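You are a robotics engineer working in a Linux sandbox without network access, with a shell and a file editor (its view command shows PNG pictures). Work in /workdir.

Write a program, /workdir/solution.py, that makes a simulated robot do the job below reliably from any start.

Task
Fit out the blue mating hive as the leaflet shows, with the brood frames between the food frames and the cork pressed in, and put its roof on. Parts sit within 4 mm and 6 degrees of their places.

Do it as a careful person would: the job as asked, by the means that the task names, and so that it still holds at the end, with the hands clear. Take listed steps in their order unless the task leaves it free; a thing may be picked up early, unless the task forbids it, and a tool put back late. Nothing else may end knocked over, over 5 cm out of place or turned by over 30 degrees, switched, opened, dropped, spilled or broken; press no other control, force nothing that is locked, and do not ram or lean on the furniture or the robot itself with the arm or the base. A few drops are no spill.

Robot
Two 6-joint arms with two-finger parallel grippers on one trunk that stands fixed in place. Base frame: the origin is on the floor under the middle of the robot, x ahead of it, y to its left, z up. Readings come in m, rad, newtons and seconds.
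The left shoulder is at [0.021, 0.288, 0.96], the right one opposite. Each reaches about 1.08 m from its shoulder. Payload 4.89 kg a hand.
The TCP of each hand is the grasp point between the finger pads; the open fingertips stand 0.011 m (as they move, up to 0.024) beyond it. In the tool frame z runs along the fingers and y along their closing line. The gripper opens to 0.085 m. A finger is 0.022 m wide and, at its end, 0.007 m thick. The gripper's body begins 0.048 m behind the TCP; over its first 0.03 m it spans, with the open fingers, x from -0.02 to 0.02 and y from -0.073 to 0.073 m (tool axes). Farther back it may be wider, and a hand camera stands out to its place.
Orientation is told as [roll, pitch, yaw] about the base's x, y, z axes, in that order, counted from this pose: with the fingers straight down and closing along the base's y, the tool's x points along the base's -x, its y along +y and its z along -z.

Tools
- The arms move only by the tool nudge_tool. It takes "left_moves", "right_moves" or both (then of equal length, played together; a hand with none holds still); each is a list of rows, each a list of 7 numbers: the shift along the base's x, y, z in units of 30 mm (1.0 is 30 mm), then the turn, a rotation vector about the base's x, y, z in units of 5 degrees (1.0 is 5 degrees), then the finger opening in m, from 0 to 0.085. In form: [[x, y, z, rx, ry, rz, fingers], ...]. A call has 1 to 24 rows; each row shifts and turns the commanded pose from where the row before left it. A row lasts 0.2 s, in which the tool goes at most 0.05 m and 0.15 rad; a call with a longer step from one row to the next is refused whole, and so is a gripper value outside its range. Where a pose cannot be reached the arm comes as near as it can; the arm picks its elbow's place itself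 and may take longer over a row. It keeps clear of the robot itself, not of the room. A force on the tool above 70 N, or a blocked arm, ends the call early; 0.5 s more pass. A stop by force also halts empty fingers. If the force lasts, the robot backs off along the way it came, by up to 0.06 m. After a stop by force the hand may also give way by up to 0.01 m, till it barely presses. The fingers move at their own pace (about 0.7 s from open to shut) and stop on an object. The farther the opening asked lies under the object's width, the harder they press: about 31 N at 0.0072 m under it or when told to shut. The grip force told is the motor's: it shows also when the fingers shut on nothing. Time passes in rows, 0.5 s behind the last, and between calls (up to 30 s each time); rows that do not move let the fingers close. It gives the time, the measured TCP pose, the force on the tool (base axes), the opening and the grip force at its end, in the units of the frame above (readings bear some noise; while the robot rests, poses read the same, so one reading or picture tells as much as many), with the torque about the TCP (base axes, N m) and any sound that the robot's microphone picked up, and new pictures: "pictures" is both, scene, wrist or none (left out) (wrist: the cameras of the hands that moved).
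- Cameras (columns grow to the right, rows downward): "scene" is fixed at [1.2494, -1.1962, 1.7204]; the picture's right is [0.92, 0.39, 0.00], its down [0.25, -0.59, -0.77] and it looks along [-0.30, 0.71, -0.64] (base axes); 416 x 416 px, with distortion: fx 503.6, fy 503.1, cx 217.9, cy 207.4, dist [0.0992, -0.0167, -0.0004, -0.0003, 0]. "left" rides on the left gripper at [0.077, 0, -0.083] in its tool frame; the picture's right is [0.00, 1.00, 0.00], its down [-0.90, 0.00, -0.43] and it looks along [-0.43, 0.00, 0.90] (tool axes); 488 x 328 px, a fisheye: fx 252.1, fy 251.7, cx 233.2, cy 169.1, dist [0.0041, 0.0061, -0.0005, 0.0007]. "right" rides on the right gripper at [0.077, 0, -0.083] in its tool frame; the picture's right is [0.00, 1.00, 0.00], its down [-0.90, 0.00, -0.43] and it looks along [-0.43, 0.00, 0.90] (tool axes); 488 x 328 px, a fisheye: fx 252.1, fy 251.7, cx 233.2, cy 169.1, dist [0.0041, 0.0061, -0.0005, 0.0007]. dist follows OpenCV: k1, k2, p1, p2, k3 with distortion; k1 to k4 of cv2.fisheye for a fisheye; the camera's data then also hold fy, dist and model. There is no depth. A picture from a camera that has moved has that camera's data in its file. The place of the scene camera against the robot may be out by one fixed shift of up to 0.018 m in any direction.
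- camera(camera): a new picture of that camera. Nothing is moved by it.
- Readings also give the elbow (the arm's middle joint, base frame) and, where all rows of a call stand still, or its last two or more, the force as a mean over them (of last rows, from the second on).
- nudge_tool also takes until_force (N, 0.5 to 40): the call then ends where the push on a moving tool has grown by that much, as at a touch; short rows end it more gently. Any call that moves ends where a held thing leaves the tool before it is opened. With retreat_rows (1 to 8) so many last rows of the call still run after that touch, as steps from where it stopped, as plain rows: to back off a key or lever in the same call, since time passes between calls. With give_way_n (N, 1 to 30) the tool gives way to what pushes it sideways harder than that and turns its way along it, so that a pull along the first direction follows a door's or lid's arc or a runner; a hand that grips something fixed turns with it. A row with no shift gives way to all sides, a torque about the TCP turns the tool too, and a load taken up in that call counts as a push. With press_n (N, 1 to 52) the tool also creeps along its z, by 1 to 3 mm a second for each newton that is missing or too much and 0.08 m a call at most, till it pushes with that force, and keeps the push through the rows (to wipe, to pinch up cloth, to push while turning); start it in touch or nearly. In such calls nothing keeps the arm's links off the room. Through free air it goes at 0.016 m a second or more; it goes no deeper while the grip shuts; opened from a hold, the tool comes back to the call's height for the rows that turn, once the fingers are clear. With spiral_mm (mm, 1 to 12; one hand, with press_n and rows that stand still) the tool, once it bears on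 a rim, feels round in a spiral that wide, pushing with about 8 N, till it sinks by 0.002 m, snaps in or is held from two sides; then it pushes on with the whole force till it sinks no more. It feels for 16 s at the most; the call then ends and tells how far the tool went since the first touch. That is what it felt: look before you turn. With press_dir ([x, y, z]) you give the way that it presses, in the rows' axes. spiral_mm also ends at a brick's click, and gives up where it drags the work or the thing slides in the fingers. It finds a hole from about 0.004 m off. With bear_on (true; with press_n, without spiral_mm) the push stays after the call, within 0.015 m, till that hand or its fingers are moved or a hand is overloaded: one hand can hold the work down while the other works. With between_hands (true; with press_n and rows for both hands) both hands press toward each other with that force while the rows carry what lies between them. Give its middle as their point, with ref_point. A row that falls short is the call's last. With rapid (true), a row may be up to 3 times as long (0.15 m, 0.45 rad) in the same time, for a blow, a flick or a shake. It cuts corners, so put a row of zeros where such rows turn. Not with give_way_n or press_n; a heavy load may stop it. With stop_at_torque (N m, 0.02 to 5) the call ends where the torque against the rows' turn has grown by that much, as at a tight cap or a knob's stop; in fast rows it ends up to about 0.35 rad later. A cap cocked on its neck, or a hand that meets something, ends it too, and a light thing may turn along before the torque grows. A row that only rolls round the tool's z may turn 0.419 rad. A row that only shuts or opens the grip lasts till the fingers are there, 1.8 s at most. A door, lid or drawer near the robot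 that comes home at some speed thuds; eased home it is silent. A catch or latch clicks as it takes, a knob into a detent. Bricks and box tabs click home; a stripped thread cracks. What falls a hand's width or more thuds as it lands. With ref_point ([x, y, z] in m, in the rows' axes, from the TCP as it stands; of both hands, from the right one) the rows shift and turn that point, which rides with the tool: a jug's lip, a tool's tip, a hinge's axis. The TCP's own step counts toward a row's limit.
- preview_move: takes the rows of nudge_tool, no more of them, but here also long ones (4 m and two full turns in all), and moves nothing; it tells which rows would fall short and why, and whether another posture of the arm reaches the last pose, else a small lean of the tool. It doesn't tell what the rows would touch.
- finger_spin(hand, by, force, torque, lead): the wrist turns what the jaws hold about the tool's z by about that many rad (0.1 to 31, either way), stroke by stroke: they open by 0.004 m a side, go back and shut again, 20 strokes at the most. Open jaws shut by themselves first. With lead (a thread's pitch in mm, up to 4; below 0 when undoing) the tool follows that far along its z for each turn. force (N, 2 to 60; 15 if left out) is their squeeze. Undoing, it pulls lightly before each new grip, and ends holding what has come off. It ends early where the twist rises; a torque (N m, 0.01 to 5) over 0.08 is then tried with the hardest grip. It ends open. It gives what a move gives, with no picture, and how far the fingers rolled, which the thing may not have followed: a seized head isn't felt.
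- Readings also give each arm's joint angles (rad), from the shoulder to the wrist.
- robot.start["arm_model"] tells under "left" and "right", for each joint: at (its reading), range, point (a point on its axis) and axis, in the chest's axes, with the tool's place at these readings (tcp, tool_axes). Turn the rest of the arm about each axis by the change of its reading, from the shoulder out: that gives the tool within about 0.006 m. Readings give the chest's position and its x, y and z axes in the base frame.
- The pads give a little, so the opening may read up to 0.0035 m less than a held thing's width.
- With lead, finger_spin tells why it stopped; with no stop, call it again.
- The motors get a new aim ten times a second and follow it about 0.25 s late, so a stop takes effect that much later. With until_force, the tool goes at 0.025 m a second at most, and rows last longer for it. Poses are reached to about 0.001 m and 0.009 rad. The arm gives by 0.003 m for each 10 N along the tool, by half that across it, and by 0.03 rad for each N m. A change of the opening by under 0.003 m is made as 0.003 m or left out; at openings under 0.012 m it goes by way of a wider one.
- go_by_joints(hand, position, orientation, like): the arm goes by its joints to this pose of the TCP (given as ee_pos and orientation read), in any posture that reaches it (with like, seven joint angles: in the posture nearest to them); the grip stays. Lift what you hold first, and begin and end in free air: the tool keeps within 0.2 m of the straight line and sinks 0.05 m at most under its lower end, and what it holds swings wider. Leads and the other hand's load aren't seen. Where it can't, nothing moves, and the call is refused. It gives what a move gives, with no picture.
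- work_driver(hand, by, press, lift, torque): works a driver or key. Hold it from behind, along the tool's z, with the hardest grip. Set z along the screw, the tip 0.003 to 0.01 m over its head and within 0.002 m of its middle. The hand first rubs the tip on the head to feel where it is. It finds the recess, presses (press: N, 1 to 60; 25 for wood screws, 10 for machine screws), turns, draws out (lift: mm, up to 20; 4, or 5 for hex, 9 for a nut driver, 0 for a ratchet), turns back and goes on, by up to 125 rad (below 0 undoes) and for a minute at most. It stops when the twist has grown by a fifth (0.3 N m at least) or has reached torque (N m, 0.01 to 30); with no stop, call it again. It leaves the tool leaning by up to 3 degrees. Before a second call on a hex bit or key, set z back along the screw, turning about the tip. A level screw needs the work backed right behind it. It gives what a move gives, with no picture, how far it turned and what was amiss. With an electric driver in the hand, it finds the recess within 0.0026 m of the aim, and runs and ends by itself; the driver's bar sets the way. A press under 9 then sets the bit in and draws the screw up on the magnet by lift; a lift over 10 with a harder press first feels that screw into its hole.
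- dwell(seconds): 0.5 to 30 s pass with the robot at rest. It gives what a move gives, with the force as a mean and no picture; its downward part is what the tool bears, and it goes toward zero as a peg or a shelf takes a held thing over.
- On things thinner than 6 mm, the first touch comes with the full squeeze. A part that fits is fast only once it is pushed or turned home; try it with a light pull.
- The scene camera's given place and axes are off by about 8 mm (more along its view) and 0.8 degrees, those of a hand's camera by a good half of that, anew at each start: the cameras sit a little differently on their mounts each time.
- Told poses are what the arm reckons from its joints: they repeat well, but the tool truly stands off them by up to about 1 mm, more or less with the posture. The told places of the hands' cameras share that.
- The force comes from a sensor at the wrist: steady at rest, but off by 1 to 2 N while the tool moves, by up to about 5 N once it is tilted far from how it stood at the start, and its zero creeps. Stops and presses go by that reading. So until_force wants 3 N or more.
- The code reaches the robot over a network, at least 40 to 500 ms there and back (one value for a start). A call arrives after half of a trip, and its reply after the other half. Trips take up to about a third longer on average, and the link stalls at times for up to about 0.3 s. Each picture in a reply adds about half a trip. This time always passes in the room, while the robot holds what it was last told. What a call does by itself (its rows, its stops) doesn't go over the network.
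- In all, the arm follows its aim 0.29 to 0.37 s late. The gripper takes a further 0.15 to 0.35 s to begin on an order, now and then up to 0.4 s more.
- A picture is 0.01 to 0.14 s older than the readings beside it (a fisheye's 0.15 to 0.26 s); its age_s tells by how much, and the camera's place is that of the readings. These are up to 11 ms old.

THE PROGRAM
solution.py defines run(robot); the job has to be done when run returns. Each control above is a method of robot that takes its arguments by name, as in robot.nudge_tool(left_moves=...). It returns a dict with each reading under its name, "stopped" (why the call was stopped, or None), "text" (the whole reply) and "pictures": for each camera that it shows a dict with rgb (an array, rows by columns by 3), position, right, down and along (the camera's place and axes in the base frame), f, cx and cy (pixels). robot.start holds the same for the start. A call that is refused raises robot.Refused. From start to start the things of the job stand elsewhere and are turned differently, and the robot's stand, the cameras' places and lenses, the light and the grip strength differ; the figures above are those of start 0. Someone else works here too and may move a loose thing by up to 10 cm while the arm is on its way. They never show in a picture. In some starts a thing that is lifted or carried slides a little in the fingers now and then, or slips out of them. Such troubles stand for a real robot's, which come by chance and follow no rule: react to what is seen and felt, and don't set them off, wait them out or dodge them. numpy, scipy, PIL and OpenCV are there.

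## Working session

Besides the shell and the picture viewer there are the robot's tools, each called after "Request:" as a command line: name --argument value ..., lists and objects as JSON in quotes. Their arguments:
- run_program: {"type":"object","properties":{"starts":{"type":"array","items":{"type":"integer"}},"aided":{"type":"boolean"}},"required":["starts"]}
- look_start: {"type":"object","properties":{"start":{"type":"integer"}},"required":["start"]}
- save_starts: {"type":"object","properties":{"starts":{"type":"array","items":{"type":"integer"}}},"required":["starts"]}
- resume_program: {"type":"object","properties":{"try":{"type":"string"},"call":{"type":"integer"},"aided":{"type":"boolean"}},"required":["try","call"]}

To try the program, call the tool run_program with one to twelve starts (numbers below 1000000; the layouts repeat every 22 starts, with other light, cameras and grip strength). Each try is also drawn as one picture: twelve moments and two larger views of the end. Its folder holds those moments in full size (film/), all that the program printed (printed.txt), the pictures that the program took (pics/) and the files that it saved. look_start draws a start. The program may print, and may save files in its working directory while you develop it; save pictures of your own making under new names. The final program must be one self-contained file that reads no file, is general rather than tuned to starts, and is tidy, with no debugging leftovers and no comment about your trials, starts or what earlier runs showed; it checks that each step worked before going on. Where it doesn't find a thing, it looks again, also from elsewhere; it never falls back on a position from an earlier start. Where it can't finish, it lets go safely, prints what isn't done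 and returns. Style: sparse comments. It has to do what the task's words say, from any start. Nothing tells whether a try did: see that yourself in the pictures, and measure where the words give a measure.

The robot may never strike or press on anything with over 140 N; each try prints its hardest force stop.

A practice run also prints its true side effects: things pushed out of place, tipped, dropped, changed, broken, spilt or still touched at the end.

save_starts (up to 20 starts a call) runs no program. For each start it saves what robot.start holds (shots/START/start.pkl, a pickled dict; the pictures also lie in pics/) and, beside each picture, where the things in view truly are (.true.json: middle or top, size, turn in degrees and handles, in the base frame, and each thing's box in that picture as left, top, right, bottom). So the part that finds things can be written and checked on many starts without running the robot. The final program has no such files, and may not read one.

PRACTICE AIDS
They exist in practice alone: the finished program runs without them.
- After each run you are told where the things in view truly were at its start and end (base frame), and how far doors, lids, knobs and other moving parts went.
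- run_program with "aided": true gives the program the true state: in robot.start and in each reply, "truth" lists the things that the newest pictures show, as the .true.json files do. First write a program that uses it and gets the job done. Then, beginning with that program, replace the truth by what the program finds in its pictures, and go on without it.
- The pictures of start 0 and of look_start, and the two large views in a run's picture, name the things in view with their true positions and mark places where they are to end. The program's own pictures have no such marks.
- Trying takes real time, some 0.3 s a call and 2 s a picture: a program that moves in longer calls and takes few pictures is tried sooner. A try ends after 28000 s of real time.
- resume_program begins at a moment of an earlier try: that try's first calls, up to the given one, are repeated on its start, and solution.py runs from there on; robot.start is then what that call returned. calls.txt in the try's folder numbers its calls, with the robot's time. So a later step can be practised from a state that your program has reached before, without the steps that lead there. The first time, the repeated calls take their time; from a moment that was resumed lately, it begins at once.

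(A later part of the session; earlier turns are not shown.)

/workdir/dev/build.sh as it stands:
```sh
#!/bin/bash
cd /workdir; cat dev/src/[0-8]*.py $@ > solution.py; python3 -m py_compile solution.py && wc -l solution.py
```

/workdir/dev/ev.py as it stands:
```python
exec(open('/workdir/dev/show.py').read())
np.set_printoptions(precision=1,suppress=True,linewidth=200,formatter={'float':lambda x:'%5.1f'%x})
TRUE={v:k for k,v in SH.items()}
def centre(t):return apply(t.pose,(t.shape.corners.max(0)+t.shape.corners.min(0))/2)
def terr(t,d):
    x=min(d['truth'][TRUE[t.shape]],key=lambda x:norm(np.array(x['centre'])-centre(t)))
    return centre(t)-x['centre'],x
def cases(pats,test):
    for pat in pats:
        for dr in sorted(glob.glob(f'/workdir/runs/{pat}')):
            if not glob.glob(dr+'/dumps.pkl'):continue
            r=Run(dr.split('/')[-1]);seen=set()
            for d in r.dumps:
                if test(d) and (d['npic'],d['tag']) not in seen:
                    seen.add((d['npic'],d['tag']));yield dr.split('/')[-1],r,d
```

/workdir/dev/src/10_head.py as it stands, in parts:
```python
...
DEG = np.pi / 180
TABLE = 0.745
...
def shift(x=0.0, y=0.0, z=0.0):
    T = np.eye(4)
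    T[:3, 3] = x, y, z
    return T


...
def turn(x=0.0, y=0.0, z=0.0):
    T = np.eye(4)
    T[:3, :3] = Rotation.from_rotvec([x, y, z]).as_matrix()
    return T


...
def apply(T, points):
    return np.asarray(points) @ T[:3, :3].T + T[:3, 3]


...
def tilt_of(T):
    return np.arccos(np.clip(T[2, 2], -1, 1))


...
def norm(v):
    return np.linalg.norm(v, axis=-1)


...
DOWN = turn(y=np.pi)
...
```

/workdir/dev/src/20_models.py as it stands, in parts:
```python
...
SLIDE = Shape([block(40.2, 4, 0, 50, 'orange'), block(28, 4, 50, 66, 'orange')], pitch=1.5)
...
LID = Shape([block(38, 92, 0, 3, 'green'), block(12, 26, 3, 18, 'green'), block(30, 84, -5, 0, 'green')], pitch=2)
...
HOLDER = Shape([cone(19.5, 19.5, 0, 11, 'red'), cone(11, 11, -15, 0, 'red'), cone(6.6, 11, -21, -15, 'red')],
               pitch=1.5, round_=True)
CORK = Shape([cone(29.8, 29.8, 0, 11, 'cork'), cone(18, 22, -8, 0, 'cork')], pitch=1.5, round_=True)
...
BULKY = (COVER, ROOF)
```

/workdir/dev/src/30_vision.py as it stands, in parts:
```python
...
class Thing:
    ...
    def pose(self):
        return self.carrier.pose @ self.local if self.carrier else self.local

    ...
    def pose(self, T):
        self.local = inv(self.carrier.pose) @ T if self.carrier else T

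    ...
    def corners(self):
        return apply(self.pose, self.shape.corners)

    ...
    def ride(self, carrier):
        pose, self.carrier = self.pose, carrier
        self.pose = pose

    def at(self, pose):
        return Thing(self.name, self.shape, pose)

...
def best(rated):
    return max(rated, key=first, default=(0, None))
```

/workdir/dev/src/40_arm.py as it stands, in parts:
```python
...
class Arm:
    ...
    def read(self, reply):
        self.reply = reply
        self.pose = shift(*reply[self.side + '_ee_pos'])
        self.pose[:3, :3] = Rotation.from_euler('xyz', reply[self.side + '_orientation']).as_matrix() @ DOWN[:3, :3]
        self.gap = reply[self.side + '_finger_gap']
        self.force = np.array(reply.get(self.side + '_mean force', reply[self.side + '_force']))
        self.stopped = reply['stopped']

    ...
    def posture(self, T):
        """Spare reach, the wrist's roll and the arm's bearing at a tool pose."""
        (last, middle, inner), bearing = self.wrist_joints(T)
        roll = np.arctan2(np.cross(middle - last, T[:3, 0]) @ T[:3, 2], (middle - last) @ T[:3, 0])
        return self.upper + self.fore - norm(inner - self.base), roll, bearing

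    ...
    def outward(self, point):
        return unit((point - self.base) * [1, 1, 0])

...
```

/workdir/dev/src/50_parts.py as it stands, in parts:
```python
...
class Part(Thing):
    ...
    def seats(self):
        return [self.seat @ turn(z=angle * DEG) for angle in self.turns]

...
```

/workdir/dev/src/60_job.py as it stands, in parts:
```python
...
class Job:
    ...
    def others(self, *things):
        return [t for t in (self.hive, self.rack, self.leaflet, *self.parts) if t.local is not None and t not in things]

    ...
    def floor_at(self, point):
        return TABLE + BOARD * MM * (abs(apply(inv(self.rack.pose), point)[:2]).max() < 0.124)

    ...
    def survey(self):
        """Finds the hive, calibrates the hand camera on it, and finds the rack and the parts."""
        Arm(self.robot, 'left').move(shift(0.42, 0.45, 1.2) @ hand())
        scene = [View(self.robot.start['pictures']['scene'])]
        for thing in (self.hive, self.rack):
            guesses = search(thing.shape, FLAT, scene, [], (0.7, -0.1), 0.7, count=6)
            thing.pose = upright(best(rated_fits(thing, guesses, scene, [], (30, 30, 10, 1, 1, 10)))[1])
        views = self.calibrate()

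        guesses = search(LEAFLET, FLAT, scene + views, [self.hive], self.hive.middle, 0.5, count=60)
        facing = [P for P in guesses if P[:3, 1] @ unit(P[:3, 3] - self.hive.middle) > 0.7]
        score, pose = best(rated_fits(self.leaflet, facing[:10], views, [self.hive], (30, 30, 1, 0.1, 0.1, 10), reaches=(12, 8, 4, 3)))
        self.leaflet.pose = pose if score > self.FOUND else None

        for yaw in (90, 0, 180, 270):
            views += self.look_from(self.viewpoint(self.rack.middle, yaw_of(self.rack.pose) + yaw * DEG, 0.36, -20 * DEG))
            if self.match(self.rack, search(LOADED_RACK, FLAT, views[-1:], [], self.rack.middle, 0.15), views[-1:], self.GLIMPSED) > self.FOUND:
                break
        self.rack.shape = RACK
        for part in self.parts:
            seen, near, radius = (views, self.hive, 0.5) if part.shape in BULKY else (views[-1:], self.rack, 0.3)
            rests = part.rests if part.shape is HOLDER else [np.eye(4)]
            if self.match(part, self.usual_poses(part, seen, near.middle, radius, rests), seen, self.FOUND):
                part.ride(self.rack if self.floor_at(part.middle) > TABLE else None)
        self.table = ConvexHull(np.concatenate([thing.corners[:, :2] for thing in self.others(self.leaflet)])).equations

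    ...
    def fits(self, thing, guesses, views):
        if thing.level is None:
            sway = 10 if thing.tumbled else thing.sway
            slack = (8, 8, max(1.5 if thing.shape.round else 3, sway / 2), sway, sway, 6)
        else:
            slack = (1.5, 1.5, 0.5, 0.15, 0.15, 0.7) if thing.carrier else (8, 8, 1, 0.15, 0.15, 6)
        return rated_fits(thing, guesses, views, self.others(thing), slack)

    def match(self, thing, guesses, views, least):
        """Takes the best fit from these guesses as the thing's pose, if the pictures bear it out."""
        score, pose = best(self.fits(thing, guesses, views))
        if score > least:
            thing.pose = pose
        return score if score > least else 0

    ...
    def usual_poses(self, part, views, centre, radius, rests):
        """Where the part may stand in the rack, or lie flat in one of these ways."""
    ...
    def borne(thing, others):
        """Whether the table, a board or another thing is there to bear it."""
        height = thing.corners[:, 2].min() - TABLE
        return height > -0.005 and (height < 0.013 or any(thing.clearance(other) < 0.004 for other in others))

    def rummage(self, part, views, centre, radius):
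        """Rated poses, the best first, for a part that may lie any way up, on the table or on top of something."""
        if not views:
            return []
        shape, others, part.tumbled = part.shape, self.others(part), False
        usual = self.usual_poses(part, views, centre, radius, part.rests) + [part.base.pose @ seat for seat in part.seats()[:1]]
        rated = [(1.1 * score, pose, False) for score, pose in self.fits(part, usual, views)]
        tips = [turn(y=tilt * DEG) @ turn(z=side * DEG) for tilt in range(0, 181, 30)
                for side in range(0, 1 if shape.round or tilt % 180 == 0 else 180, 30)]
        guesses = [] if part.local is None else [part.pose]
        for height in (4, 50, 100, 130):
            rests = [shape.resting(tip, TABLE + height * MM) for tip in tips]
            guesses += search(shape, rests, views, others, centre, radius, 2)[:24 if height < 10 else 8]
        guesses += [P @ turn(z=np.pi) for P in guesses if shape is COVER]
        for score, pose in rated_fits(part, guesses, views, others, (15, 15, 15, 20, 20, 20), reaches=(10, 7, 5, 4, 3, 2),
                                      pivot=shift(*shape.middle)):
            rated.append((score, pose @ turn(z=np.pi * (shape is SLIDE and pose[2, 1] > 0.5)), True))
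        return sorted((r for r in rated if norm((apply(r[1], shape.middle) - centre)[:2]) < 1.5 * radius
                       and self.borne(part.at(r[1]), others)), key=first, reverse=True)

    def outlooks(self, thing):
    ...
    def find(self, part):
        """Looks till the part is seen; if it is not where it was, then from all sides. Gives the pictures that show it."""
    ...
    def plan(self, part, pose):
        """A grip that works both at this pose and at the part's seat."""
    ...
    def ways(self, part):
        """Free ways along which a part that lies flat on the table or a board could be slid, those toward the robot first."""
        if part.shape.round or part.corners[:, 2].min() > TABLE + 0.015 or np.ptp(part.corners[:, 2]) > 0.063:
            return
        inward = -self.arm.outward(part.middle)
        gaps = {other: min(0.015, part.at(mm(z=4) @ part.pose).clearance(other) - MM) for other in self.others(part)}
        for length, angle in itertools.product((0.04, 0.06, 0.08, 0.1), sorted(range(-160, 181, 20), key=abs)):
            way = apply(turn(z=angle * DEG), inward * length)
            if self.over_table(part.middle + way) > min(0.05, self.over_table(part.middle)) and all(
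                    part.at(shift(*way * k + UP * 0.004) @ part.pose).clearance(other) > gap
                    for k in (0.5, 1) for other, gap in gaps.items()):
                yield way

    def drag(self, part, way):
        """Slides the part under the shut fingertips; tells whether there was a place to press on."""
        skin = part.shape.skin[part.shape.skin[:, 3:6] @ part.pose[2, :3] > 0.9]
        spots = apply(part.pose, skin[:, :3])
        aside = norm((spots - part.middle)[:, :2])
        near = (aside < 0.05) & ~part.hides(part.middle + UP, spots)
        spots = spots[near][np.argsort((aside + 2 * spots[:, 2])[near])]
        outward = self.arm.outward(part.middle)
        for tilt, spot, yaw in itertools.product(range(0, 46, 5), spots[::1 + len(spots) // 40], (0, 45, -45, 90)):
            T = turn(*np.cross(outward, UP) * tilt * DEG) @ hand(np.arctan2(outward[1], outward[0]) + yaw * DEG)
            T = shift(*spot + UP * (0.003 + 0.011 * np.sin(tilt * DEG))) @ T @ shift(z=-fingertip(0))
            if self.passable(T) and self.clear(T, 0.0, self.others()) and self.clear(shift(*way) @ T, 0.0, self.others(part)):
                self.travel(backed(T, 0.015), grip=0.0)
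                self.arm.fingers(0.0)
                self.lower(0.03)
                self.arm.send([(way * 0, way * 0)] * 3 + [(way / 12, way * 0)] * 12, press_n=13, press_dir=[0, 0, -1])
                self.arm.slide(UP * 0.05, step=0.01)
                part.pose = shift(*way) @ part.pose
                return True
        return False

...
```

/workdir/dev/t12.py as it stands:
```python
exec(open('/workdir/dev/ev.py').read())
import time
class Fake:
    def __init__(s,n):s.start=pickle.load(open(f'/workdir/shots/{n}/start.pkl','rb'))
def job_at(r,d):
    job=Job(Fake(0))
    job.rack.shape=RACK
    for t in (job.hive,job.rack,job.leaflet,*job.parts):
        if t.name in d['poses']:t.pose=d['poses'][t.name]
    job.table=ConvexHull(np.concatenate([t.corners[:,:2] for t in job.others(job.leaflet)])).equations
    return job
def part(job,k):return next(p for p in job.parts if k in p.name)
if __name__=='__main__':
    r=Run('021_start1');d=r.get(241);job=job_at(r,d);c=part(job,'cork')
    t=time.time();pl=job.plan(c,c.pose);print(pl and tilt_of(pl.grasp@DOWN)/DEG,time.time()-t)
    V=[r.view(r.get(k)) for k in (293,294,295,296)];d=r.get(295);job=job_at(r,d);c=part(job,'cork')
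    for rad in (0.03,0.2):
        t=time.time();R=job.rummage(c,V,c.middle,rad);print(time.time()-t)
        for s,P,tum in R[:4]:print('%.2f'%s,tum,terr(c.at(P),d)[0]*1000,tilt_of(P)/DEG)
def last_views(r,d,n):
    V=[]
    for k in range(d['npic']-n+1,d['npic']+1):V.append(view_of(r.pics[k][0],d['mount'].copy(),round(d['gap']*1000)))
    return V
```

```bash
cd /workdir && for d in runs/01[2-9]* runs/02[013]*; do [ -f $d/log.txt ] && awk -v n=$(basename $d) '/fetched/{f=$0; sub(/ True.*/,"",f)} /plan /{p=$3" "$4} /left the tool/{ $0=$0; gsub(/ +/," "); print n, p, "|", f, "|", $1, $6, $(NF-3),$(NF-2),$(NF-1)}' $d/log.txt; done | cut -c1-140; ls -d runs/01[2-9]* runs/02[013]* | wc -l
```

```text
016_start14 first food | [137] fetched first food frame | [138] 20 708. -172.6 1003.2]
018_start7 entrance slide | [13] fetched entrance slide | [14] 24 922.8 -170.5 976.3]
020_start7 first brood | [71] fetched queen excluder | [89] 3 [650.7 55.9 903.4]
020_start7 first brood | [71] fetched queen excluder | [133] 3 [651.8 56.7 902.1]
021_start5 first brood | [65] fetched queen excluder | [83] 3 [566.4 -80. 901.9]
021_start7 cork w | [204] fetched cork | [205] 9 -64.3 948. ]
023_start37 second food | [123] fetched first food frame | [143] 3 [545.9 -44.9 902.6]
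023_start38 first food | [165] fetched first food frame | [166] 4 608.5 30.9 1000.6]
023_start38 second food | [205] fetched second food frame | [206] 4 586.2 56.4 1001.7]
023_start9 feeder lid | [49] fetched feeder lid | [50] 4 592.8 -184.7 926.9]
023_start9 second brood | [117] fetched second brood frame | [118] 4 639.4 -1.7 1000.5]
49
```

```bash
cd /workdir && cp -r dev/src dev/old/src_023 && python3 - <<'E'
import sys;sys.path.insert(0,'/workdir/dev');from ed import sub
sub('60',
("""            if self.match(part, self.usual_poses(part, seen, near.middle, radius, rests), seen, self.FOUND):
                part.ride(self.rack if self.floor_at(part.middle) > TABLE else None)
""","""            least = self.FOUND if part.shape in (LID, HOLDER, CORK) else self.GLIMPSED
            score = self.match(part, self.usual_poses(part, seen, near.middle, radius, rests), seen, least)
            if part.shape in BULKY and score < 1.3 * self.FOUND:
                with contextlib.suppress(Hopeless):
                    self.find(part)
            if part.local is not None and self.floor_at(part.middle) > TABLE:
                part.ride(self.rack)
"""),
("""        shape, others, part.tumbled = part.shape, self.others(part), False
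        usual = self.usual_poses(part, views, centre, radius, part.rests) + [part.base.pose @ seat for seat in part.seats()[:1]]
        rated = [(1.1 * score, pose, False) for score, pose in self.fits(part, usual, views)]
""","""        shape, others, part.tumbled = part.shape, self.others(part), False

        def plausible(rated):
            return sorted((r for r in rated if norm((apply(r[1], shape.middle) - centre)[:2]) < 1.5 * radius
                           and self.borne(part.at(r[1]), others)), key=first, reverse=True)

        usual = self.usual_poses(part, views, centre, radius, part.rests) + [part.base.pose @ seat for seat in part.seats()[:1]]
        rated = plausible((1.1 * score, pose, False) for score, pose in self.fits(part, usual, views))
        if part.home is None and best(rated)[0] > 1.3 * self.FOUND:
            return rated
"""),
("""            rated.append((score, pose @ turn(z=np.pi * (shape is SLIDE and pose[2, 1] > 0.5)), True))
        return sorted((r for r in rated if norm((apply(r[1], shape.middle) - centre)[:2]) < 1.5 * radius
                       and self.borne(part.at(r[1]), others)), key=first, reverse=True)
""","""            rated.append((score * (0.7 if part.home is None else 1), pose @ turn(z=np.pi * (shape is SLIDE and pose[2, 1] > 0.5)), True))
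        return plausible(rated)
"""),
("""        if part.shape.round or part.corners[:, 2].min() > TABLE + 0.015 or np.ptp(part.corners[:, 2]) > 0.063:
""","""        flat = abs(part.pose[2, np.ptp(part.shape.corners, axis=0).argmin()]) > 0.95
        if part.shape.round or not flat or part.corners[:, 2].min() > TABLE + 0.015:
"""),
("near = (aside < 0.05) &","near = (aside < 0.06) &"),
)
E
cat > dev/t15.py <<'E'
__name__='x'
exec(open('/workdir/dev/t12.py').read())
r=Run('023_start32');d=r.get(229);job=job_at(r,d);c=part(job,'roof')
job.travel=lambda T,**k:print('travel',T[:3,3]*1000,tilt_of(T@DOWN)/DEG,job.arm.posture(T)[0]*1000,(apply(T,[0,0,.04])-c.middle)*1000)
job.arm.send=lambda *a,**k:None
P=c.pose
for out in (0,.02,.04,.06):
  c.pose=shift(*job.arm.outward(c.middle)*out)@P;job.table[:,2]-=.02
  W=list(job.ways(c));print(out,len(W),[np.round(w*1000)[:2] for w in W if job.plan(c,shift(*w*.7)@c.pose)][:4])
  print(job.drag(c,W[0]) if W else None)
E
python3 dev/t15.py
```

```text
0 19 [array([-29.0, -28.0]), array([-18.0, -36.0]), array([ -4.0, -40.0]), array([ 10.0, -39.0])]
travel [1031.7 -331.4 831.2] 15.000000000000043 6.325883759607076 [-47.5  18.1  13.5]
True
0.02 31 [array([-40.0,  -3.0]), array([-37.0, -16.0]), array([-29.0, -28.0]), array([-18.0, -36.0])]
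travel [1049.0 -330.0 831.3] 20.00000000000001 7.802941182870393 [-46.8  18.8  14.6]
True
0.04 41 [array([-55.0, -24.0]), array([-43.0, -42.0]), array([-73.0, -32.0]), array([-58.0, -56.0])]
travel [1066.4 -327.6 831.2] 24.99999999999999 7.6324436853689726 [-46.1  19.5  15.8]
True
0.06 41 [array([-73.0, -32.0]), array([-91.0, -41.0]), array([-72.0, -69.0])]
travel [1080.6 -352.2 833.1] 30.000000000000018 11.114352795424942 [-48.8  -6.2  19.3]
True
```

```bash
cd /workdir && dev/build.sh dev/debug.py && python3 -c "import solution"
```

```text
1551 solution.py
```

Request:
run_program --starts '[32,35,44,45,46,47,48,49,50,51,52,53]' --aided true

```text
start 32: the program ran to its end; ended at 697 s after 252 calls; force stops 0; side effects: none; picture: runs/024_start32/film.png
truly, at the start (base frame, m): hive body middle [0.883, -0.209, 0.809], turned 34.0 degrees; frame feeder middle [0.721, -0.078, 0.813], turned -45.0 degrees; queen excluder middle [0.689, -0.045, 0.811], turned -45.0 degrees; food frame middle [0.581, 0.062, 0.814], turned -45.0 degrees; brood frame middle [0.636, 0.007, 0.814], turned -45.0 degrees; brood frame middle [0.664, -0.02, 0.814], turned -45.0 degrees; food frame middle [0.609, 0.035, 0.814], turned -45.0 degrees; feeder lid middle [0.581, -0.14, 0.764], turned -41.0 degrees; entrance slide middle [0.54, -0.094, 0.786], turned -45.0 degrees; inner cover middle [0.94, -0.515, 0.765], turned 140.0 degrees; queen cell holder middle [0.458, -0.037, 0.769], turned -49.0 degrees; hive roof middle [1.089, -0.35, 0.78], turned 163.0 degrees; vent cork middle [0.526, -0.011, 0.762], turned 20.0 degrees; frame rack middle [0.615, -0.049, 0.795], turned -45.0 degrees
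truly, at the end (base frame, m): hive body middle [0.883, -0.209, 0.809], turned 34.0 degrees; frame feeder middle [0.818, -0.237, 0.817], turned 34.0 degrees; queen excluder middle [0.84, -0.222, 0.815], turned 34.0 degrees; food frame middle [0.936, -0.159, 0.818], turned -147.0 degrees; brood frame middle [0.909, -0.175, 0.818], turned 33.0 degrees; brood frame middle [0.885, -0.193, 0.818], turned 34.0 degrees; food frame middle [0.858, -0.21, 0.818], turned 34.0 degrees; feeder lid middle [0.818, -0.237, 0.856], turned 34.0 degrees; entrance slide middle [0.913, -0.255, 0.788], turned 34.0 degrees; inner cover middle [0.875, -0.199, 0.881], turned 34.0 degrees; queen cell holder middle [0.904, -0.141, 0.875], turned 59.0 degrees; hive roof middle [0.876, -0.2, 0.892], turned -146.0 degrees; vent cork middle [0.825, -0.232, 0.882], turned 53.0 degrees; frame rack middle [0.615, -0.049, 0.795], turned -45.0 degrees

start 35: the program ran to its end; ended at 762 s after 299 calls; force stops 0; side effects: none; picture: runs/024_start35/film.png
truly, at the start (base frame, m): hive body middle [0.758, -0.367, 0.809], turned 48.0 degrees; frame feeder middle [0.651, -0.148, 0.813], turned -45.0 degrees; queen excluder middle [0.618, -0.116, 0.811], turned -45.0 degrees; food frame middle [0.511, -0.008, 0.814], turned -45.0 degrees; brood frame middle [0.566, -0.064, 0.814], turned -45.0 degrees; brood frame middle [0.593, -0.091, 0.814], turned -45.0 degrees; food frame middle [0.538, -0.036, 0.814], turned -45.0 degrees; feeder lid middle [0.504, -0.276, 0.763], turned -27.0 degrees; entrance slide middle [0.469, -0.165, 0.786], turned -45.0 degrees; inner cover middle [0.938, -0.676, 0.765], turned 136.0 degrees; queen cell holder middle [0.444, -0.218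, 0.761], turned 127.0 degrees; hive roof middle [1.115, -0.553, 0.782], turned 171.0 degrees; vent cork middle [0.438, -0.085, 0.762], turned -45.0 degrees; frame rack middle [0.544, -0.12, 0.795], turned -45.0 degrees
truly, at the end (base frame, m): hive body middle [0.756, -0.365, 0.809], turned 48.0 degrees; frame feeder middle [0.7, -0.408, 0.817], turned 48.0 degrees; queen excluder middle [0.718, -0.388, 0.815], turned 48.0 degrees; food frame middle [0.794, -0.303, 0.818], turned 48.0 degrees; brood frame middle [0.774, -0.325, 0.818], turned 48.0 degrees; brood frame middle [0.753, -0.349, 0.818], turned 48.0 degrees; food frame middle [0.732, -0.372, 0.818], turned 48.0 degrees; feeder lid middle [0.7, -0.409, 0.856], turned -132.0 degrees; entrance slide middle [0.797, -0.402, 0.788], turned 48.0 degrees; inner cover middle [0.745, -0.356, 0.881], turned 48.0 degrees; queen cell holder middle [0.759, -0.293, 0.875], turned 175.0 degrees; hive roof middle [0.745, -0.356, 0.892], turned -132.0 degrees; vent cork middle [0.705, -0.401, 0.882], turned 5.0 degrees; frame rack middle [0.545, -0.12, 0.795], turned -45.0 degrees

start 44: the program ran to its end; ended at 733 s after 258 calls; force stops 0; side effects: none; picture: runs/024_start44/film.png
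truly, at the start (base frame, m): hive body middle [0.867, -0.251, 0.809], turned 109.0 degrees; frame feeder middle [0.721, -0.078, 0.813], turned -45.0 degrees; queen excluder middle [0.689, -0.045, 0.811], turned -45.0 degrees; food frame middle [0.581, 0.062, 0.814], turned -45.0 degrees; brood frame middle [0.636, 0.007, 0.814], turned -45.0 degrees; brood frame middle [0.664, -0.02, 0.814], turned -45.0 degrees; food frame middle [0.609, 0.035, 0.814], turned -45.0 degrees; feeder lid middle [0.643, -0.207, 0.763], turned -22.0 degrees; entrance slide middle [0.54, -0.094, 0.786], turned -45.0 degrees; inner cover middle [0.978, -0.548, 0.765], turned -48.0 degrees; queen cell holder middle [0.45, -0.058, 0.769], turned -98.0 degrees; hive roof middle [1.101, -0.437, 0.782], turned -48.0 degrees; vent cork middle [0.509, -0.014, 0.762], turned -45.0 degrees; frame rack middle [0.615, -0.049, 0.795], turned -45.0 degrees
truly, at the end (base frame, m): hive body middle [0.866, -0.252, 0.809], turned 109.0 degrees; frame feeder middle [0.876, -0.322, 0.817], turned 108.0 degrees; queen excluder middle [0.867, -0.297, 0.815], turned 109.0 degrees; food frame middle [0.831, -0.188, 0.818], turned 109.0 degrees; brood frame middle [0.841, -0.217, 0.818], turned 108.0 degrees; brood frame middle [0.85, -0.247, 0.818], turned 109.0 degrees; food frame middle [0.86, -0.276, 0.818], turned 109.0 degrees; feeder lid middle [0.876, -0.322, 0.856], turned 109.0 degrees; entrance slide middle [0.918, -0.234, 0.788], turned 109.0 degrees; inner cover middle [0.854, -0.256, 0.881], turned 109.0 degrees; queen cell holder middle [0.805, -0.212, 0.875], turned 9.0 degrees; hive roof middle [0.855, -0.255, 0.892], turned -71.0 degrees; vent cork middle [0.873, -0.313, 0.882],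 turned 95.0 degrees; frame rack middle [0.615, -0.049, 0.795], turned -45.0 degrees

start 45: the program ran to its end; ended at 82 s after 16 calls; force stops 0; side effects: none; picture: runs/024_start45/film.png
truly, at the start (base frame, m): hive body middle [0.851, -0.188, 0.809], turned 147.0 degrees; frame feeder middle [0.721, -0.078, 0.813], turned -45.0 degrees; queen excluder middle [0.689, -0.045, 0.811], turned -45.0 degrees; food frame middle [0.581, 0.062, 0.814], turned -45.0 degrees; brood frame middle [0.636, 0.007, 0.814], turned -45.0 degrees; brood frame middle [0.664, -0.02, 0.814], turned -45.0 degrees; food frame middle [0.609, 0.035, 0.814], turned -45.0 degrees; feeder lid middle [0.6, -0.199, 0.764], turned 145.0 degrees; entrance slide middle [0.54, -0.094, 0.786], turned -45.0 degrees; inner cover middle [1.065, -0.603, 0.765], turned -23.0 degrees; queen cell holder middle [0.614, -0.097, 0.769], turned 24.0 degrees; hive roof middle [1.13, -0.45, 0.782], turned -23.0 degrees; vent cork middle [0.509, -0.014, 0.762], turned -45.0 degrees; frame rack middle [0.615, -0.049, 0.795], turned -45.0 degrees
truly, at the end (base frame, m): hive body middle [0.851, -0.188, 0.809], turned 147.0 degrees; frame feeder middle [0.721, -0.078, 0.813], turned -45.0 degrees; queen excluder middle [0.689, -0.045, 0.811], turned -45.0 degrees; food frame middle [0.581, 0.062, 0.814], turned -45.0 degrees; brood frame middle [0.636, 0.007, 0.814], turned -45.0 degrees; brood frame middle [0.664, -0.02, 0.814], turned -45.0 degrees; food frame middle [0.609, 0.035, 0.814], turned -45.0 degrees; feeder lid middle [0.6, -0.199, 0.764], turned 145.0 degrees; entrance slide middle [0.54, -0.094, 0.786], turned -45.0 degrees; inner cover middle [1.065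, -0.603, 0.765], turned -23.0 degrees; queen cell holder middle [0.614, -0.097, 0.769], turned 24.0 degrees; hive roof middle [1.13, -0.45, 0.782], turned -23.0 degrees; vent cork middle [0.509, -0.014, 0.762], turned -45.0 degrees; frame rack middle [0.615, -0.049, 0.795], turned -45.0 degrees
Stopped: the hive was not found. Not fitted: entrance slide, feeder, feeder lid, queen excluder, first brood frame, second brood frame, first food frame, second food frame, inner cover, queen cell holder, cork, roof.

start 46: the program ran to its end; ended at 594 s after 233 calls; force stops 0; side effects: none; picture: runs/024_start46/film.png
truly, at the start (base frame, m): hive body middle [0.84, -0.268, 0.809], turned -164.0 degrees; frame feeder middle [0.686, -0.113, 0.813], turned -45.0 degrees; queen excluder middle [0.653, -0.08, 0.811], turned -45.0 degrees; food frame middle [0.546, 0.027, 0.814], turned -45.0 degrees; brood frame middle [0.601, -0.028, 0.814], turned -45.0 degrees; brood frame middle [0.629, -0.056, 0.814], turned -45.0 degrees; food frame middle [0.573, -0.001, 0.814], turned -45.0 degrees; feeder lid middle [0.546, -0.236, 0.764], turned 110.0 degrees; entrance slide middle [0.504, -0.129, 0.786], turned -45.0 degrees; inner cover middle [0.921, -0.577, 0.765], turned 115.0 degrees; queen cell holder middle [0.624, -0.172, 0.769], turned -56.0 degrees; hive roof middle [1.079, -0.476, 0.782], turned -49.0 degrees; vent cork middle [0.474, -0.049, 0.762], turned -45.0 degrees; frame rack middle [0.58, -0.085, 0.795], turned -45.0 degrees
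truly, at the end (base frame, m): hive body middle [0.84, -0.269, 0.809], turned -164.0 degrees; frame feeder middle [0.91, -0.262, 0.817], turned -163.0 degrees; queen excluder middle [0.885, -0.27, 0.815], turned -164.0 degrees; food frame middle [0.775, -0.302, 0.818], turned -164.0 degrees; brood frame middle [0.804, -0.293, 0.818], turned -163.0 degrees; brood frame middle [0.833, -0.285, 0.818], turned -164.0 degrees; food frame middle [0.863, -0.275, 0.818], turned -163.0 degrees; feeder lid middle [0.91, -0.262, 0.856], turned 17.0 degrees; entrance slide middle [0.824, -0.215, 0.788], turned -164.0 degrees; inner cover middle [0.844, -0.282, 0.881], turned -163.0 degrees; queen cell holder middle [0.799, -0.33, 0.875], turned 139.0 degrees; hive roof middle [0.845, -0.282, 0.892], turned -164.0 degrees; vent cork middle [0.901, -0.265, 0.882], turned 153.0 degrees; frame rack middle [0.58, -0.085, 0.795], turned -45.0 degrees

start 47: the program ran to its end; ended at 850 s after 299 calls; force stops 0; side effects: none; picture: runs/024_start47/film.png
truly, at the start (base frame, m): hive body middle [0.862, -0.24, 0.809], turned 157.0 degrees; frame feeder middle [0.704, -0.073, 0.813], turned -44.0 degrees; queen excluder middle [0.671, -0.041, 0.811], turned -44.0 degrees; food frame middle [0.561, 0.064, 0.814], turned -44.0 degrees; brood frame middle [0.617, 0.01, 0.814], turned -44.0 degrees; brood frame middle [0.646, -0.017, 0.814], turned -44.0 degrees; food frame middle [0.589, 0.037, 0.814], turned -44.0 degrees; feeder lid middle [0.542, -0.16, 0.764], turned -33.0 degrees; entrance slide middle [0.523, -0.094, 0.786], turned -44.0 degrees; inner cover middle [0.957, -0.573, 0.765], turned -38.0 degrees; queen cell holder middle [0.54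, -0.06, 0.769], turned -168.0 degrees; hive roof middle [1.11, -0.457, 0.782], turned -49.0 degrees; vent cork middle [0.491, -0.014, 0.762], turned -44.0 degrees; frame rack middle [0.597, -0.047, 0.795], turned -44.0 degrees
truly, at the end (base frame, m): hive body middle [0.861, -0.241, 0.809], turned 157.0 degrees; frame feeder middle [0.92, -0.281, 0.817], turned 157.0 degrees; queen excluder middle [0.894, -0.271, 0.815], turned 157.0 degrees; food frame middle [0.789, -0.224, 0.818], turned 157.0 degrees; brood frame middle [0.818, -0.238, 0.818], turned -23.0 degrees; brood frame middle [0.846, -0.25, 0.818], turned 157.0 degrees; food frame middle [0.875, -0.262, 0.818], turned 157.0 degrees; feeder lid middle [0.92, -0.281, 0.856], turned -23.0 degrees; entrance slide middle [0.882, -0.19, 0.788], turned 157.0 degrees; inner cover middle [0.856, -0.253, 0.881], turned 157.0 degrees; queen cell holder middle [0.792, -0.26, 0.875], turned 5.0 degrees; hive roof middle [0.856, -0.254, 0.892], turned -23.0 degrees; vent cork middle [0.912, -0.277, 0.882], turned 113.0 degrees; frame rack middle [0.597, -0.047, 0.795], turned -44.0 degrees

start 48: the program ran to its end; ended at 667 s after 243 calls; force stops 0; side effects: none; picture: runs/024_start48/film.png
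truly, at the start (base frame, m): hive body middle [0.835, -0.276, 0.809], turned 17.0 degrees; frame feeder middle [0.724, -0.077, 0.813], turned -40.0 degrees; queen excluder middle [0.688, -0.048, 0.811], turned -40.0 degrees; food frame middle [0.571, 0.049, 0.814], turned -40.0 degrees; brood frame middle [0.631, -0.001, 0.814], turned -40.0 degrees; brood frame middle [0.662, -0.026, 0.814], turned -40.0 degrees; food frame middle [0.601, 0.024, 0.814], turned -40.0 degrees; feeder lid middle [0.633, -0.207, 0.764], turned -159.0 degrees; entrance slide middle [0.545, -0.111, 0.786], turned -40.0 degrees; inner cover middle [1.018, -0.594, 0.765], turned -36.0 degrees; queen cell holder middle [0.451, -0.063, 0.769], turned 89.0 degrees; hive roof middle [1.116, -0.46, 0.782], turned -36.0 degrees; vent cork middle [0.507, -0.034, 0.762], turned -40.0 degrees; frame rack middle [0.616, -0.059, 0.795], turned -40.0 degrees
truly, at the end (base frame, m): hive body middle [0.834, -0.275, 0.809], turned 17.0 degrees; frame feeder middle [0.764, -0.283, 0.817], turned 17.0 degrees; queen excluder middle [0.789, -0.275, 0.815], turned 17.0 degrees; food frame middle [0.899, -0.243, 0.818], turned 17.0 degrees; brood frame middle [0.87, -0.252, 0.818], turned 17.0 degrees; brood frame middle [0.84, -0.261, 0.818], turned 17.0 degrees; food frame middle [0.81, -0.27, 0.818], turned 17.0 degrees; feeder lid middle [0.763, -0.283, 0.856], turned -163.0 degrees; entrance slide middle [0.851, -0.328, 0.788], turned 17.0 degrees; inner cover middle [0.831, -0.262, 0.881], turned 17.0 degrees; queen cell holder middle [0.876, -0.215, 0.875], turned 105.0 degrees; hive roof middle [0.831, -0.263, 0.892], turned 16.0 degrees; vent cork middle [0.773, -0.279, 0.882], turned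 -24.0 degrees; frame rack middle [0.616, -0.059, 0.795], turned -40.0 degrees

start 49: the program ran to its end; ended at 595 s after 226 calls; force stops 0; side effects: none; picture: runs/024_start49/film.png
truly, at the start (base frame, m): hive body middle [0.768, -0.356, 0.809], turned 64.0 degrees; frame feeder middle [0.654, -0.161, 0.813], turned -42.0 degrees; queen excluder middle [0.62, -0.13, 0.811], turned -42.0 degrees; food frame middle [0.507, -0.028, 0.814], turned -42.0 degrees; brood frame middle [0.565, -0.08, 0.814], turned -42.0 degrees; brood frame middle [0.594, -0.107, 0.814], turned -42.0 degrees; food frame middle [0.536, -0.054, 0.814], turned -42.0 degrees; feeder lid middle [0.567, -0.247, 0.764], turned -23.0 degrees; entrance slide middle [0.473, -0.186, 0.786], turned -42.0 degrees; inner cover middle [0.935, -0.664, 0.765], turned 128.0 degrees; queen cell holder middle [0.525, -0.198, 0.769], turned 162.0 degrees; hive roof middle [1.097, -0.504, 0.782], turned -26.0 degrees; vent cork middle [0.439, -0.108, 0.762], turned -42.0 degrees; frame rack middle [0.547, -0.138, 0.795], turned -42.0 degrees; yellow t-shirt middle [0.831, 0.235, 0.777], its own corners (two of the hem, then the upper outer ends) [[0.81, 0.208, 0.747], [0.841, 0.221, 0.746], [0.934, 0.217, 0.746], [0.744, 0.287, 0.75]], the middle of its top edge [0.845, 0.28, 0.747], 19% lying open
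truly, at the end (base frame, m): hive body middle [0.767, -0.357, 0.809], turned 64.0 degrees; frame feeder middle [0.725, -0.414, 0.817], turned 64.0 degrees; queen excluder middle [0.736, -0.39, 0.815], turned 64.0 degrees; food frame middle [0.786, -0.287, 0.818], turned 64.0 degrees; brood frame middle [0.773, -0.315, 0.818], turned 64.0 degrees; brood frame middle [0.759, -0.343, 0.818], turned 64.0 degrees; food frame middle [0.746, -0.37, 0.818], turned 64.0 degrees; feeder lid middle [0.725, -0.413, 0.856], turned -116.0 degrees; entrance slide middle [0.817, -0.381, 0.788], turned 64.0 degrees; inner cover middle [0.756, -0.351, 0.881], turned 64.0 degrees; queen cell holder middle [0.752, -0.286, 0.875], turned -135.0 degrees; hive roof middle [0.755, -0.352, 0.892], turned 64.0 degrees; vent cork middle [0.729, -0.405, 0.882], turned 20.0 degrees; frame rack middle [0.547, -0.138, 0.795], turned -42.0 degrees

start 50: the program ran to its end; ended at 800 s after 280 calls; force stops 0; side effects: none; picture: runs/024_start50/film.png
truly, at the start (base frame, m): hive body middle [0.795, -0.306, 0.809], turned 117.0 degrees; frame feeder middle [0.686, -0.113, 0.813], turned -45.0 degrees; queen excluder middle [0.653, -0.08, 0.811], turned -45.0 degrees; food frame middle [0.546, 0.027, 0.814], turned -45.0 degrees; brood frame middle [0.601, -0.028, 0.814], turned -45.0 degrees; brood frame middle [0.629, -0.056, 0.814], turned -45.0 degrees; food frame middle [0.573, -0.001, 0.814], turned -45.0 degrees; feeder lid middle [0.521, -0.236, 0.762], turned 163.0 degrees; entrance slide middle [0.504, -0.129, 0.786], turned -45.0 degrees; inner cover middle [0.941, -0.561, 0.765], turned -46.0 degrees; queen cell holder middle [0.485, -0.157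, 0.769], turned -121.0 degrees; hive roof middle [1.091, -0.444, 0.782], turned -36.0 degrees; vent cork middle [0.474, -0.049, 0.762], turned -45.0 degrees; frame rack middle [0.58, -0.085, 0.795], turned -45.0 degrees
truly, at the end (base frame, m): hive body middle [0.794, -0.306, 0.809], turned 117.0 degrees; frame feeder middle [0.814, -0.374, 0.817], turned 117.0 degrees; queen excluder middle [0.803, -0.35, 0.815], turned 117.0 degrees; food frame middle [0.749, -0.248, 0.818], turned 117.0 degrees; brood frame middle [0.764, -0.276, 0.818], turned 117.0 degrees; brood frame middle [0.778, -0.303, 0.818], turned 117.0 degrees; food frame middle [0.792, -0.331, 0.818], turned 117.0 degrees; feeder lid middle [0.814, -0.374, 0.856], turned -63.0 degrees; entrance slide middle [0.843, -0.281, 0.788], turned 117.0 degrees; inner cover middle [0.782, -0.312, 0.881], turned 117.0 degrees; queen cell holder middle [0.727, -0.276, 0.875], turned -3.0 degrees; hive roof middle [0.783, -0.311, 0.892], turned -63.0 degrees; vent cork middle [0.81, -0.365, 0.882], turned 89.0 degrees; frame rack middle [0.58, -0.085, 0.795], turned -45.0 degrees

start 51: the program ran to its end; ended at 648 s after 253 calls; force stops 0; side effects: none; picture: runs/024_start51/film.png
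truly, at the start (base frame, m): hive body middle [0.857, -0.16, 0.809], turned 82.0 degrees; frame feeder middle [0.733, -0.03, 0.813], turned -46.0 degrees; queen excluder middle [0.701, 0.003, 0.811], turned -46.0 degrees; food frame middle [0.595, 0.111, 0.814], turned -46.0 degrees; brood frame middle [0.649, 0.056, 0.814], turned -46.0 degrees; brood frame middle [0.677, 0.028, 0.814], turned -46.0 degrees; food frame middle [0.622, 0.084, 0.814], turned -46.0 degrees; feeder lid middle [0.595, -0.169, 0.762], turned 131.0 degrees; entrance slide middle [0.551, -0.044, 0.786], turned -46.0 degrees; inner cover middle [1.007, -0.481, 0.765], turned -61.0 degrees; queen cell holder middle [0.563, -0.096, 0.769], turned -97.0 degrees; hive roof middle [1.099, -0.284, 0.782], turned -50.0 degrees; vent cork middle [0.522, 0.036, 0.762], turned -46.0 degrees; frame rack middle [0.628, -0.001, 0.795], turned -46.0 degrees
truly, at the end (base frame, m): hive body middle [0.858, -0.16, 0.809], turned 82.0 degrees; frame feeder middle [0.835, -0.227, 0.817], turned 82.0 degrees; queen excluder middle [0.839, -0.201, 0.815], turned 82.0 degrees; food frame middle [0.855, -0.087, 0.818], turned 82.0 degrees; brood frame middle [0.85, -0.118, 0.818], turned 82.0 degrees; brood frame middle [0.847, -0.149, 0.818], turned 82.0 degrees; food frame middle [0.842, -0.179, 0.818], turned 82.0 degrees; feeder lid middle [0.835, -0.227, 0.856], turned -98.0 degrees; entrance slide middle [0.913, -0.168, 0.788], turned 83.0 degrees; inner cover middle [0.844, -0.159, 0.881], turned 82.0 degrees; queen cell holder middle [0.82, -0.099, 0.875], turned -15.0 degrees; hive roof middle [0.844, -0.159, 0.892], turned -98.0 degrees; vent cork middle [0.835, -0.218, 0.882], turned 39.0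 degrees

start 52: the program ran to its end; ended at 501 s after 76 calls; force stops 0; side effects: none; picture: runs/024_start52/film.png
truly, at the start (base frame, m): hive body middle [0.815, -0.343, 0.809], turned -47.0 degrees; frame feeder middle [0.721, -0.148, 0.813], turned -45.0 degrees; queen excluder middle [0.689, -0.116, 0.811], turned -45.0 degrees; food frame middle [0.581, -0.008, 0.814], turned -45.0 degrees; brood frame middle [0.636, -0.064, 0.814], turned -45.0 degrees; brood frame middle [0.664, -0.091, 0.814], turned -45.0 degrees; food frame middle [0.609, -0.036, 0.814], turned -45.0 degrees; feeder lid middle [0.646, -0.246, 0.764], turned -112.0 degrees; entrance slide middle [0.54, -0.165, 0.786], turned -45.0 degrees; inner cover middle [0.995, -0.628, 0.765], turned -49.0 degrees; queen cell holder middle [0.545, -0.253, 0.761], turned -107.0 degrees; hive roof middle [1.079, -0.423, 0.78], turned 42.0 degrees; vent cork middle [0.509, -0.085, 0.762], turned -45.0 degrees; frame rack middle [0.615, -0.12, 0.795], turned -45.0 degrees
truly, at the end (base frame, m): hive body middle [0.815, -0.343, 0.809], turned -47.0 degrees; frame feeder middle [0.721, -0.148, 0.813], turned -45.0 degrees; queen excluder middle [0.689, -0.116, 0.811], turned -45.0 degrees; food frame middle [0.581, -0.008, 0.814], turned -45.0 degrees; brood frame middle [0.636, -0.064, 0.814], turned -45.0 degrees; brood frame middle [0.664, -0.091, 0.814], turned -45.0 degrees; food frame middle [0.609, -0.036, 0.814], turned -45.0 degrees; feeder lid middle [0.646, -0.246, 0.764], turned -112.0 degrees; entrance slide middle [0.766, -0.39, 0.788], turned -48.0 degrees; inner cover middle [0.995, -0.628, 0.765], turned -49.0 degrees; queen cell holder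 middle [0.545, -0.253, 0.761], turned -107.0 degrees; hive roof middle [1.079, -0.423, 0.78], turned 42.0 degrees; vent cork middle [0.509, -0.085, 0.762], turned -45.0 degrees; frame rack middle [0.615, -0.12, 0.795], turned -45.0 degrees
Stopped: no grip reaches the entrance slide. Not fitted: entrance slide, feeder, feeder lid, queen excluder, first brood frame, second brood frame, first food frame, second food frame, inner cover, queen cell holder, cork, roof.

start 53: the program ran to its end; ended at 698 s after 327 calls; force stops 0; side effects: none; picture: runs/024_start53/film.png
truly, at the start (base frame, m): hive body middle [0.801, -0.268, 0.809], turned -84.0 degrees; frame feeder middle [0.721, -0.078, 0.813], turned -45.0 degrees; queen excluder middle [0.689, -0.045, 0.811], turned -45.0 degrees; food frame middle [0.581, 0.062, 0.814], turned -45.0 degrees; brood frame middle [0.636, 0.007, 0.814], turned -45.0 degrees; brood frame middle [0.664, -0.02, 0.814], turned -45.0 degrees; food frame middle [0.609, 0.035, 0.814], turned -45.0 degrees; feeder lid middle [0.59, -0.183, 0.764], turned -173.0 degrees; entrance slide middle [0.54, -0.094, 0.786], turned -45.0 degrees; inner cover middle [0.968, -0.546, 0.765], turned -47.0 degrees; queen cell holder middle [0.66, -0.141, 0.769], turned -55.0 degrees; hive roof middle [1.103, -0.371, 0.781], turned 136.0 degrees; vent cork middle [0.509, -0.014, 0.762], turned -45.0 degrees; frame rack middle [0.615, -0.049, 0.795], turned -45.0 degrees
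truly, at the end (base frame, m): hive body middle [0.803, -0.27, 0.809], turned -83.0 degrees; frame feeder middle [0.808, -0.198, 0.817], turned -83.0 degrees; queen excluder middle [0.812, -0.225, 0.815], turned -83.0 degrees; food frame middle [0.824, -0.34, 0.818], turned -83.0 degrees; brood frame middle [0.82, -0.31, 0.818], turned -83.0 degrees; brood frame middle [0.817, -0.279, 0.818], turned -83.0 degrees; food frame middle [0.814, -0.247, 0.818], turned -83.0 degrees; feeder lid middle [0.808, -0.198, 0.856], turned -83.0 degrees; entrance slide middle [0.748, -0.275, 0.788], turned -83.0 degrees; inner cover middle [0.817, -0.269, 0.881], turned -83.0 degrees; queen cell holder middle [0.856, -0.322, 0.875], turned -139.0 degrees; hive roof middle [0.818, -0.269, 0.892], turned 97.0 degrees; vent cork middle [0.81, -0.209, 0.882], turned -127.0 degrees; frame rack middle [0.615, -0.049, 0.795], turned -45.0 degrees
```

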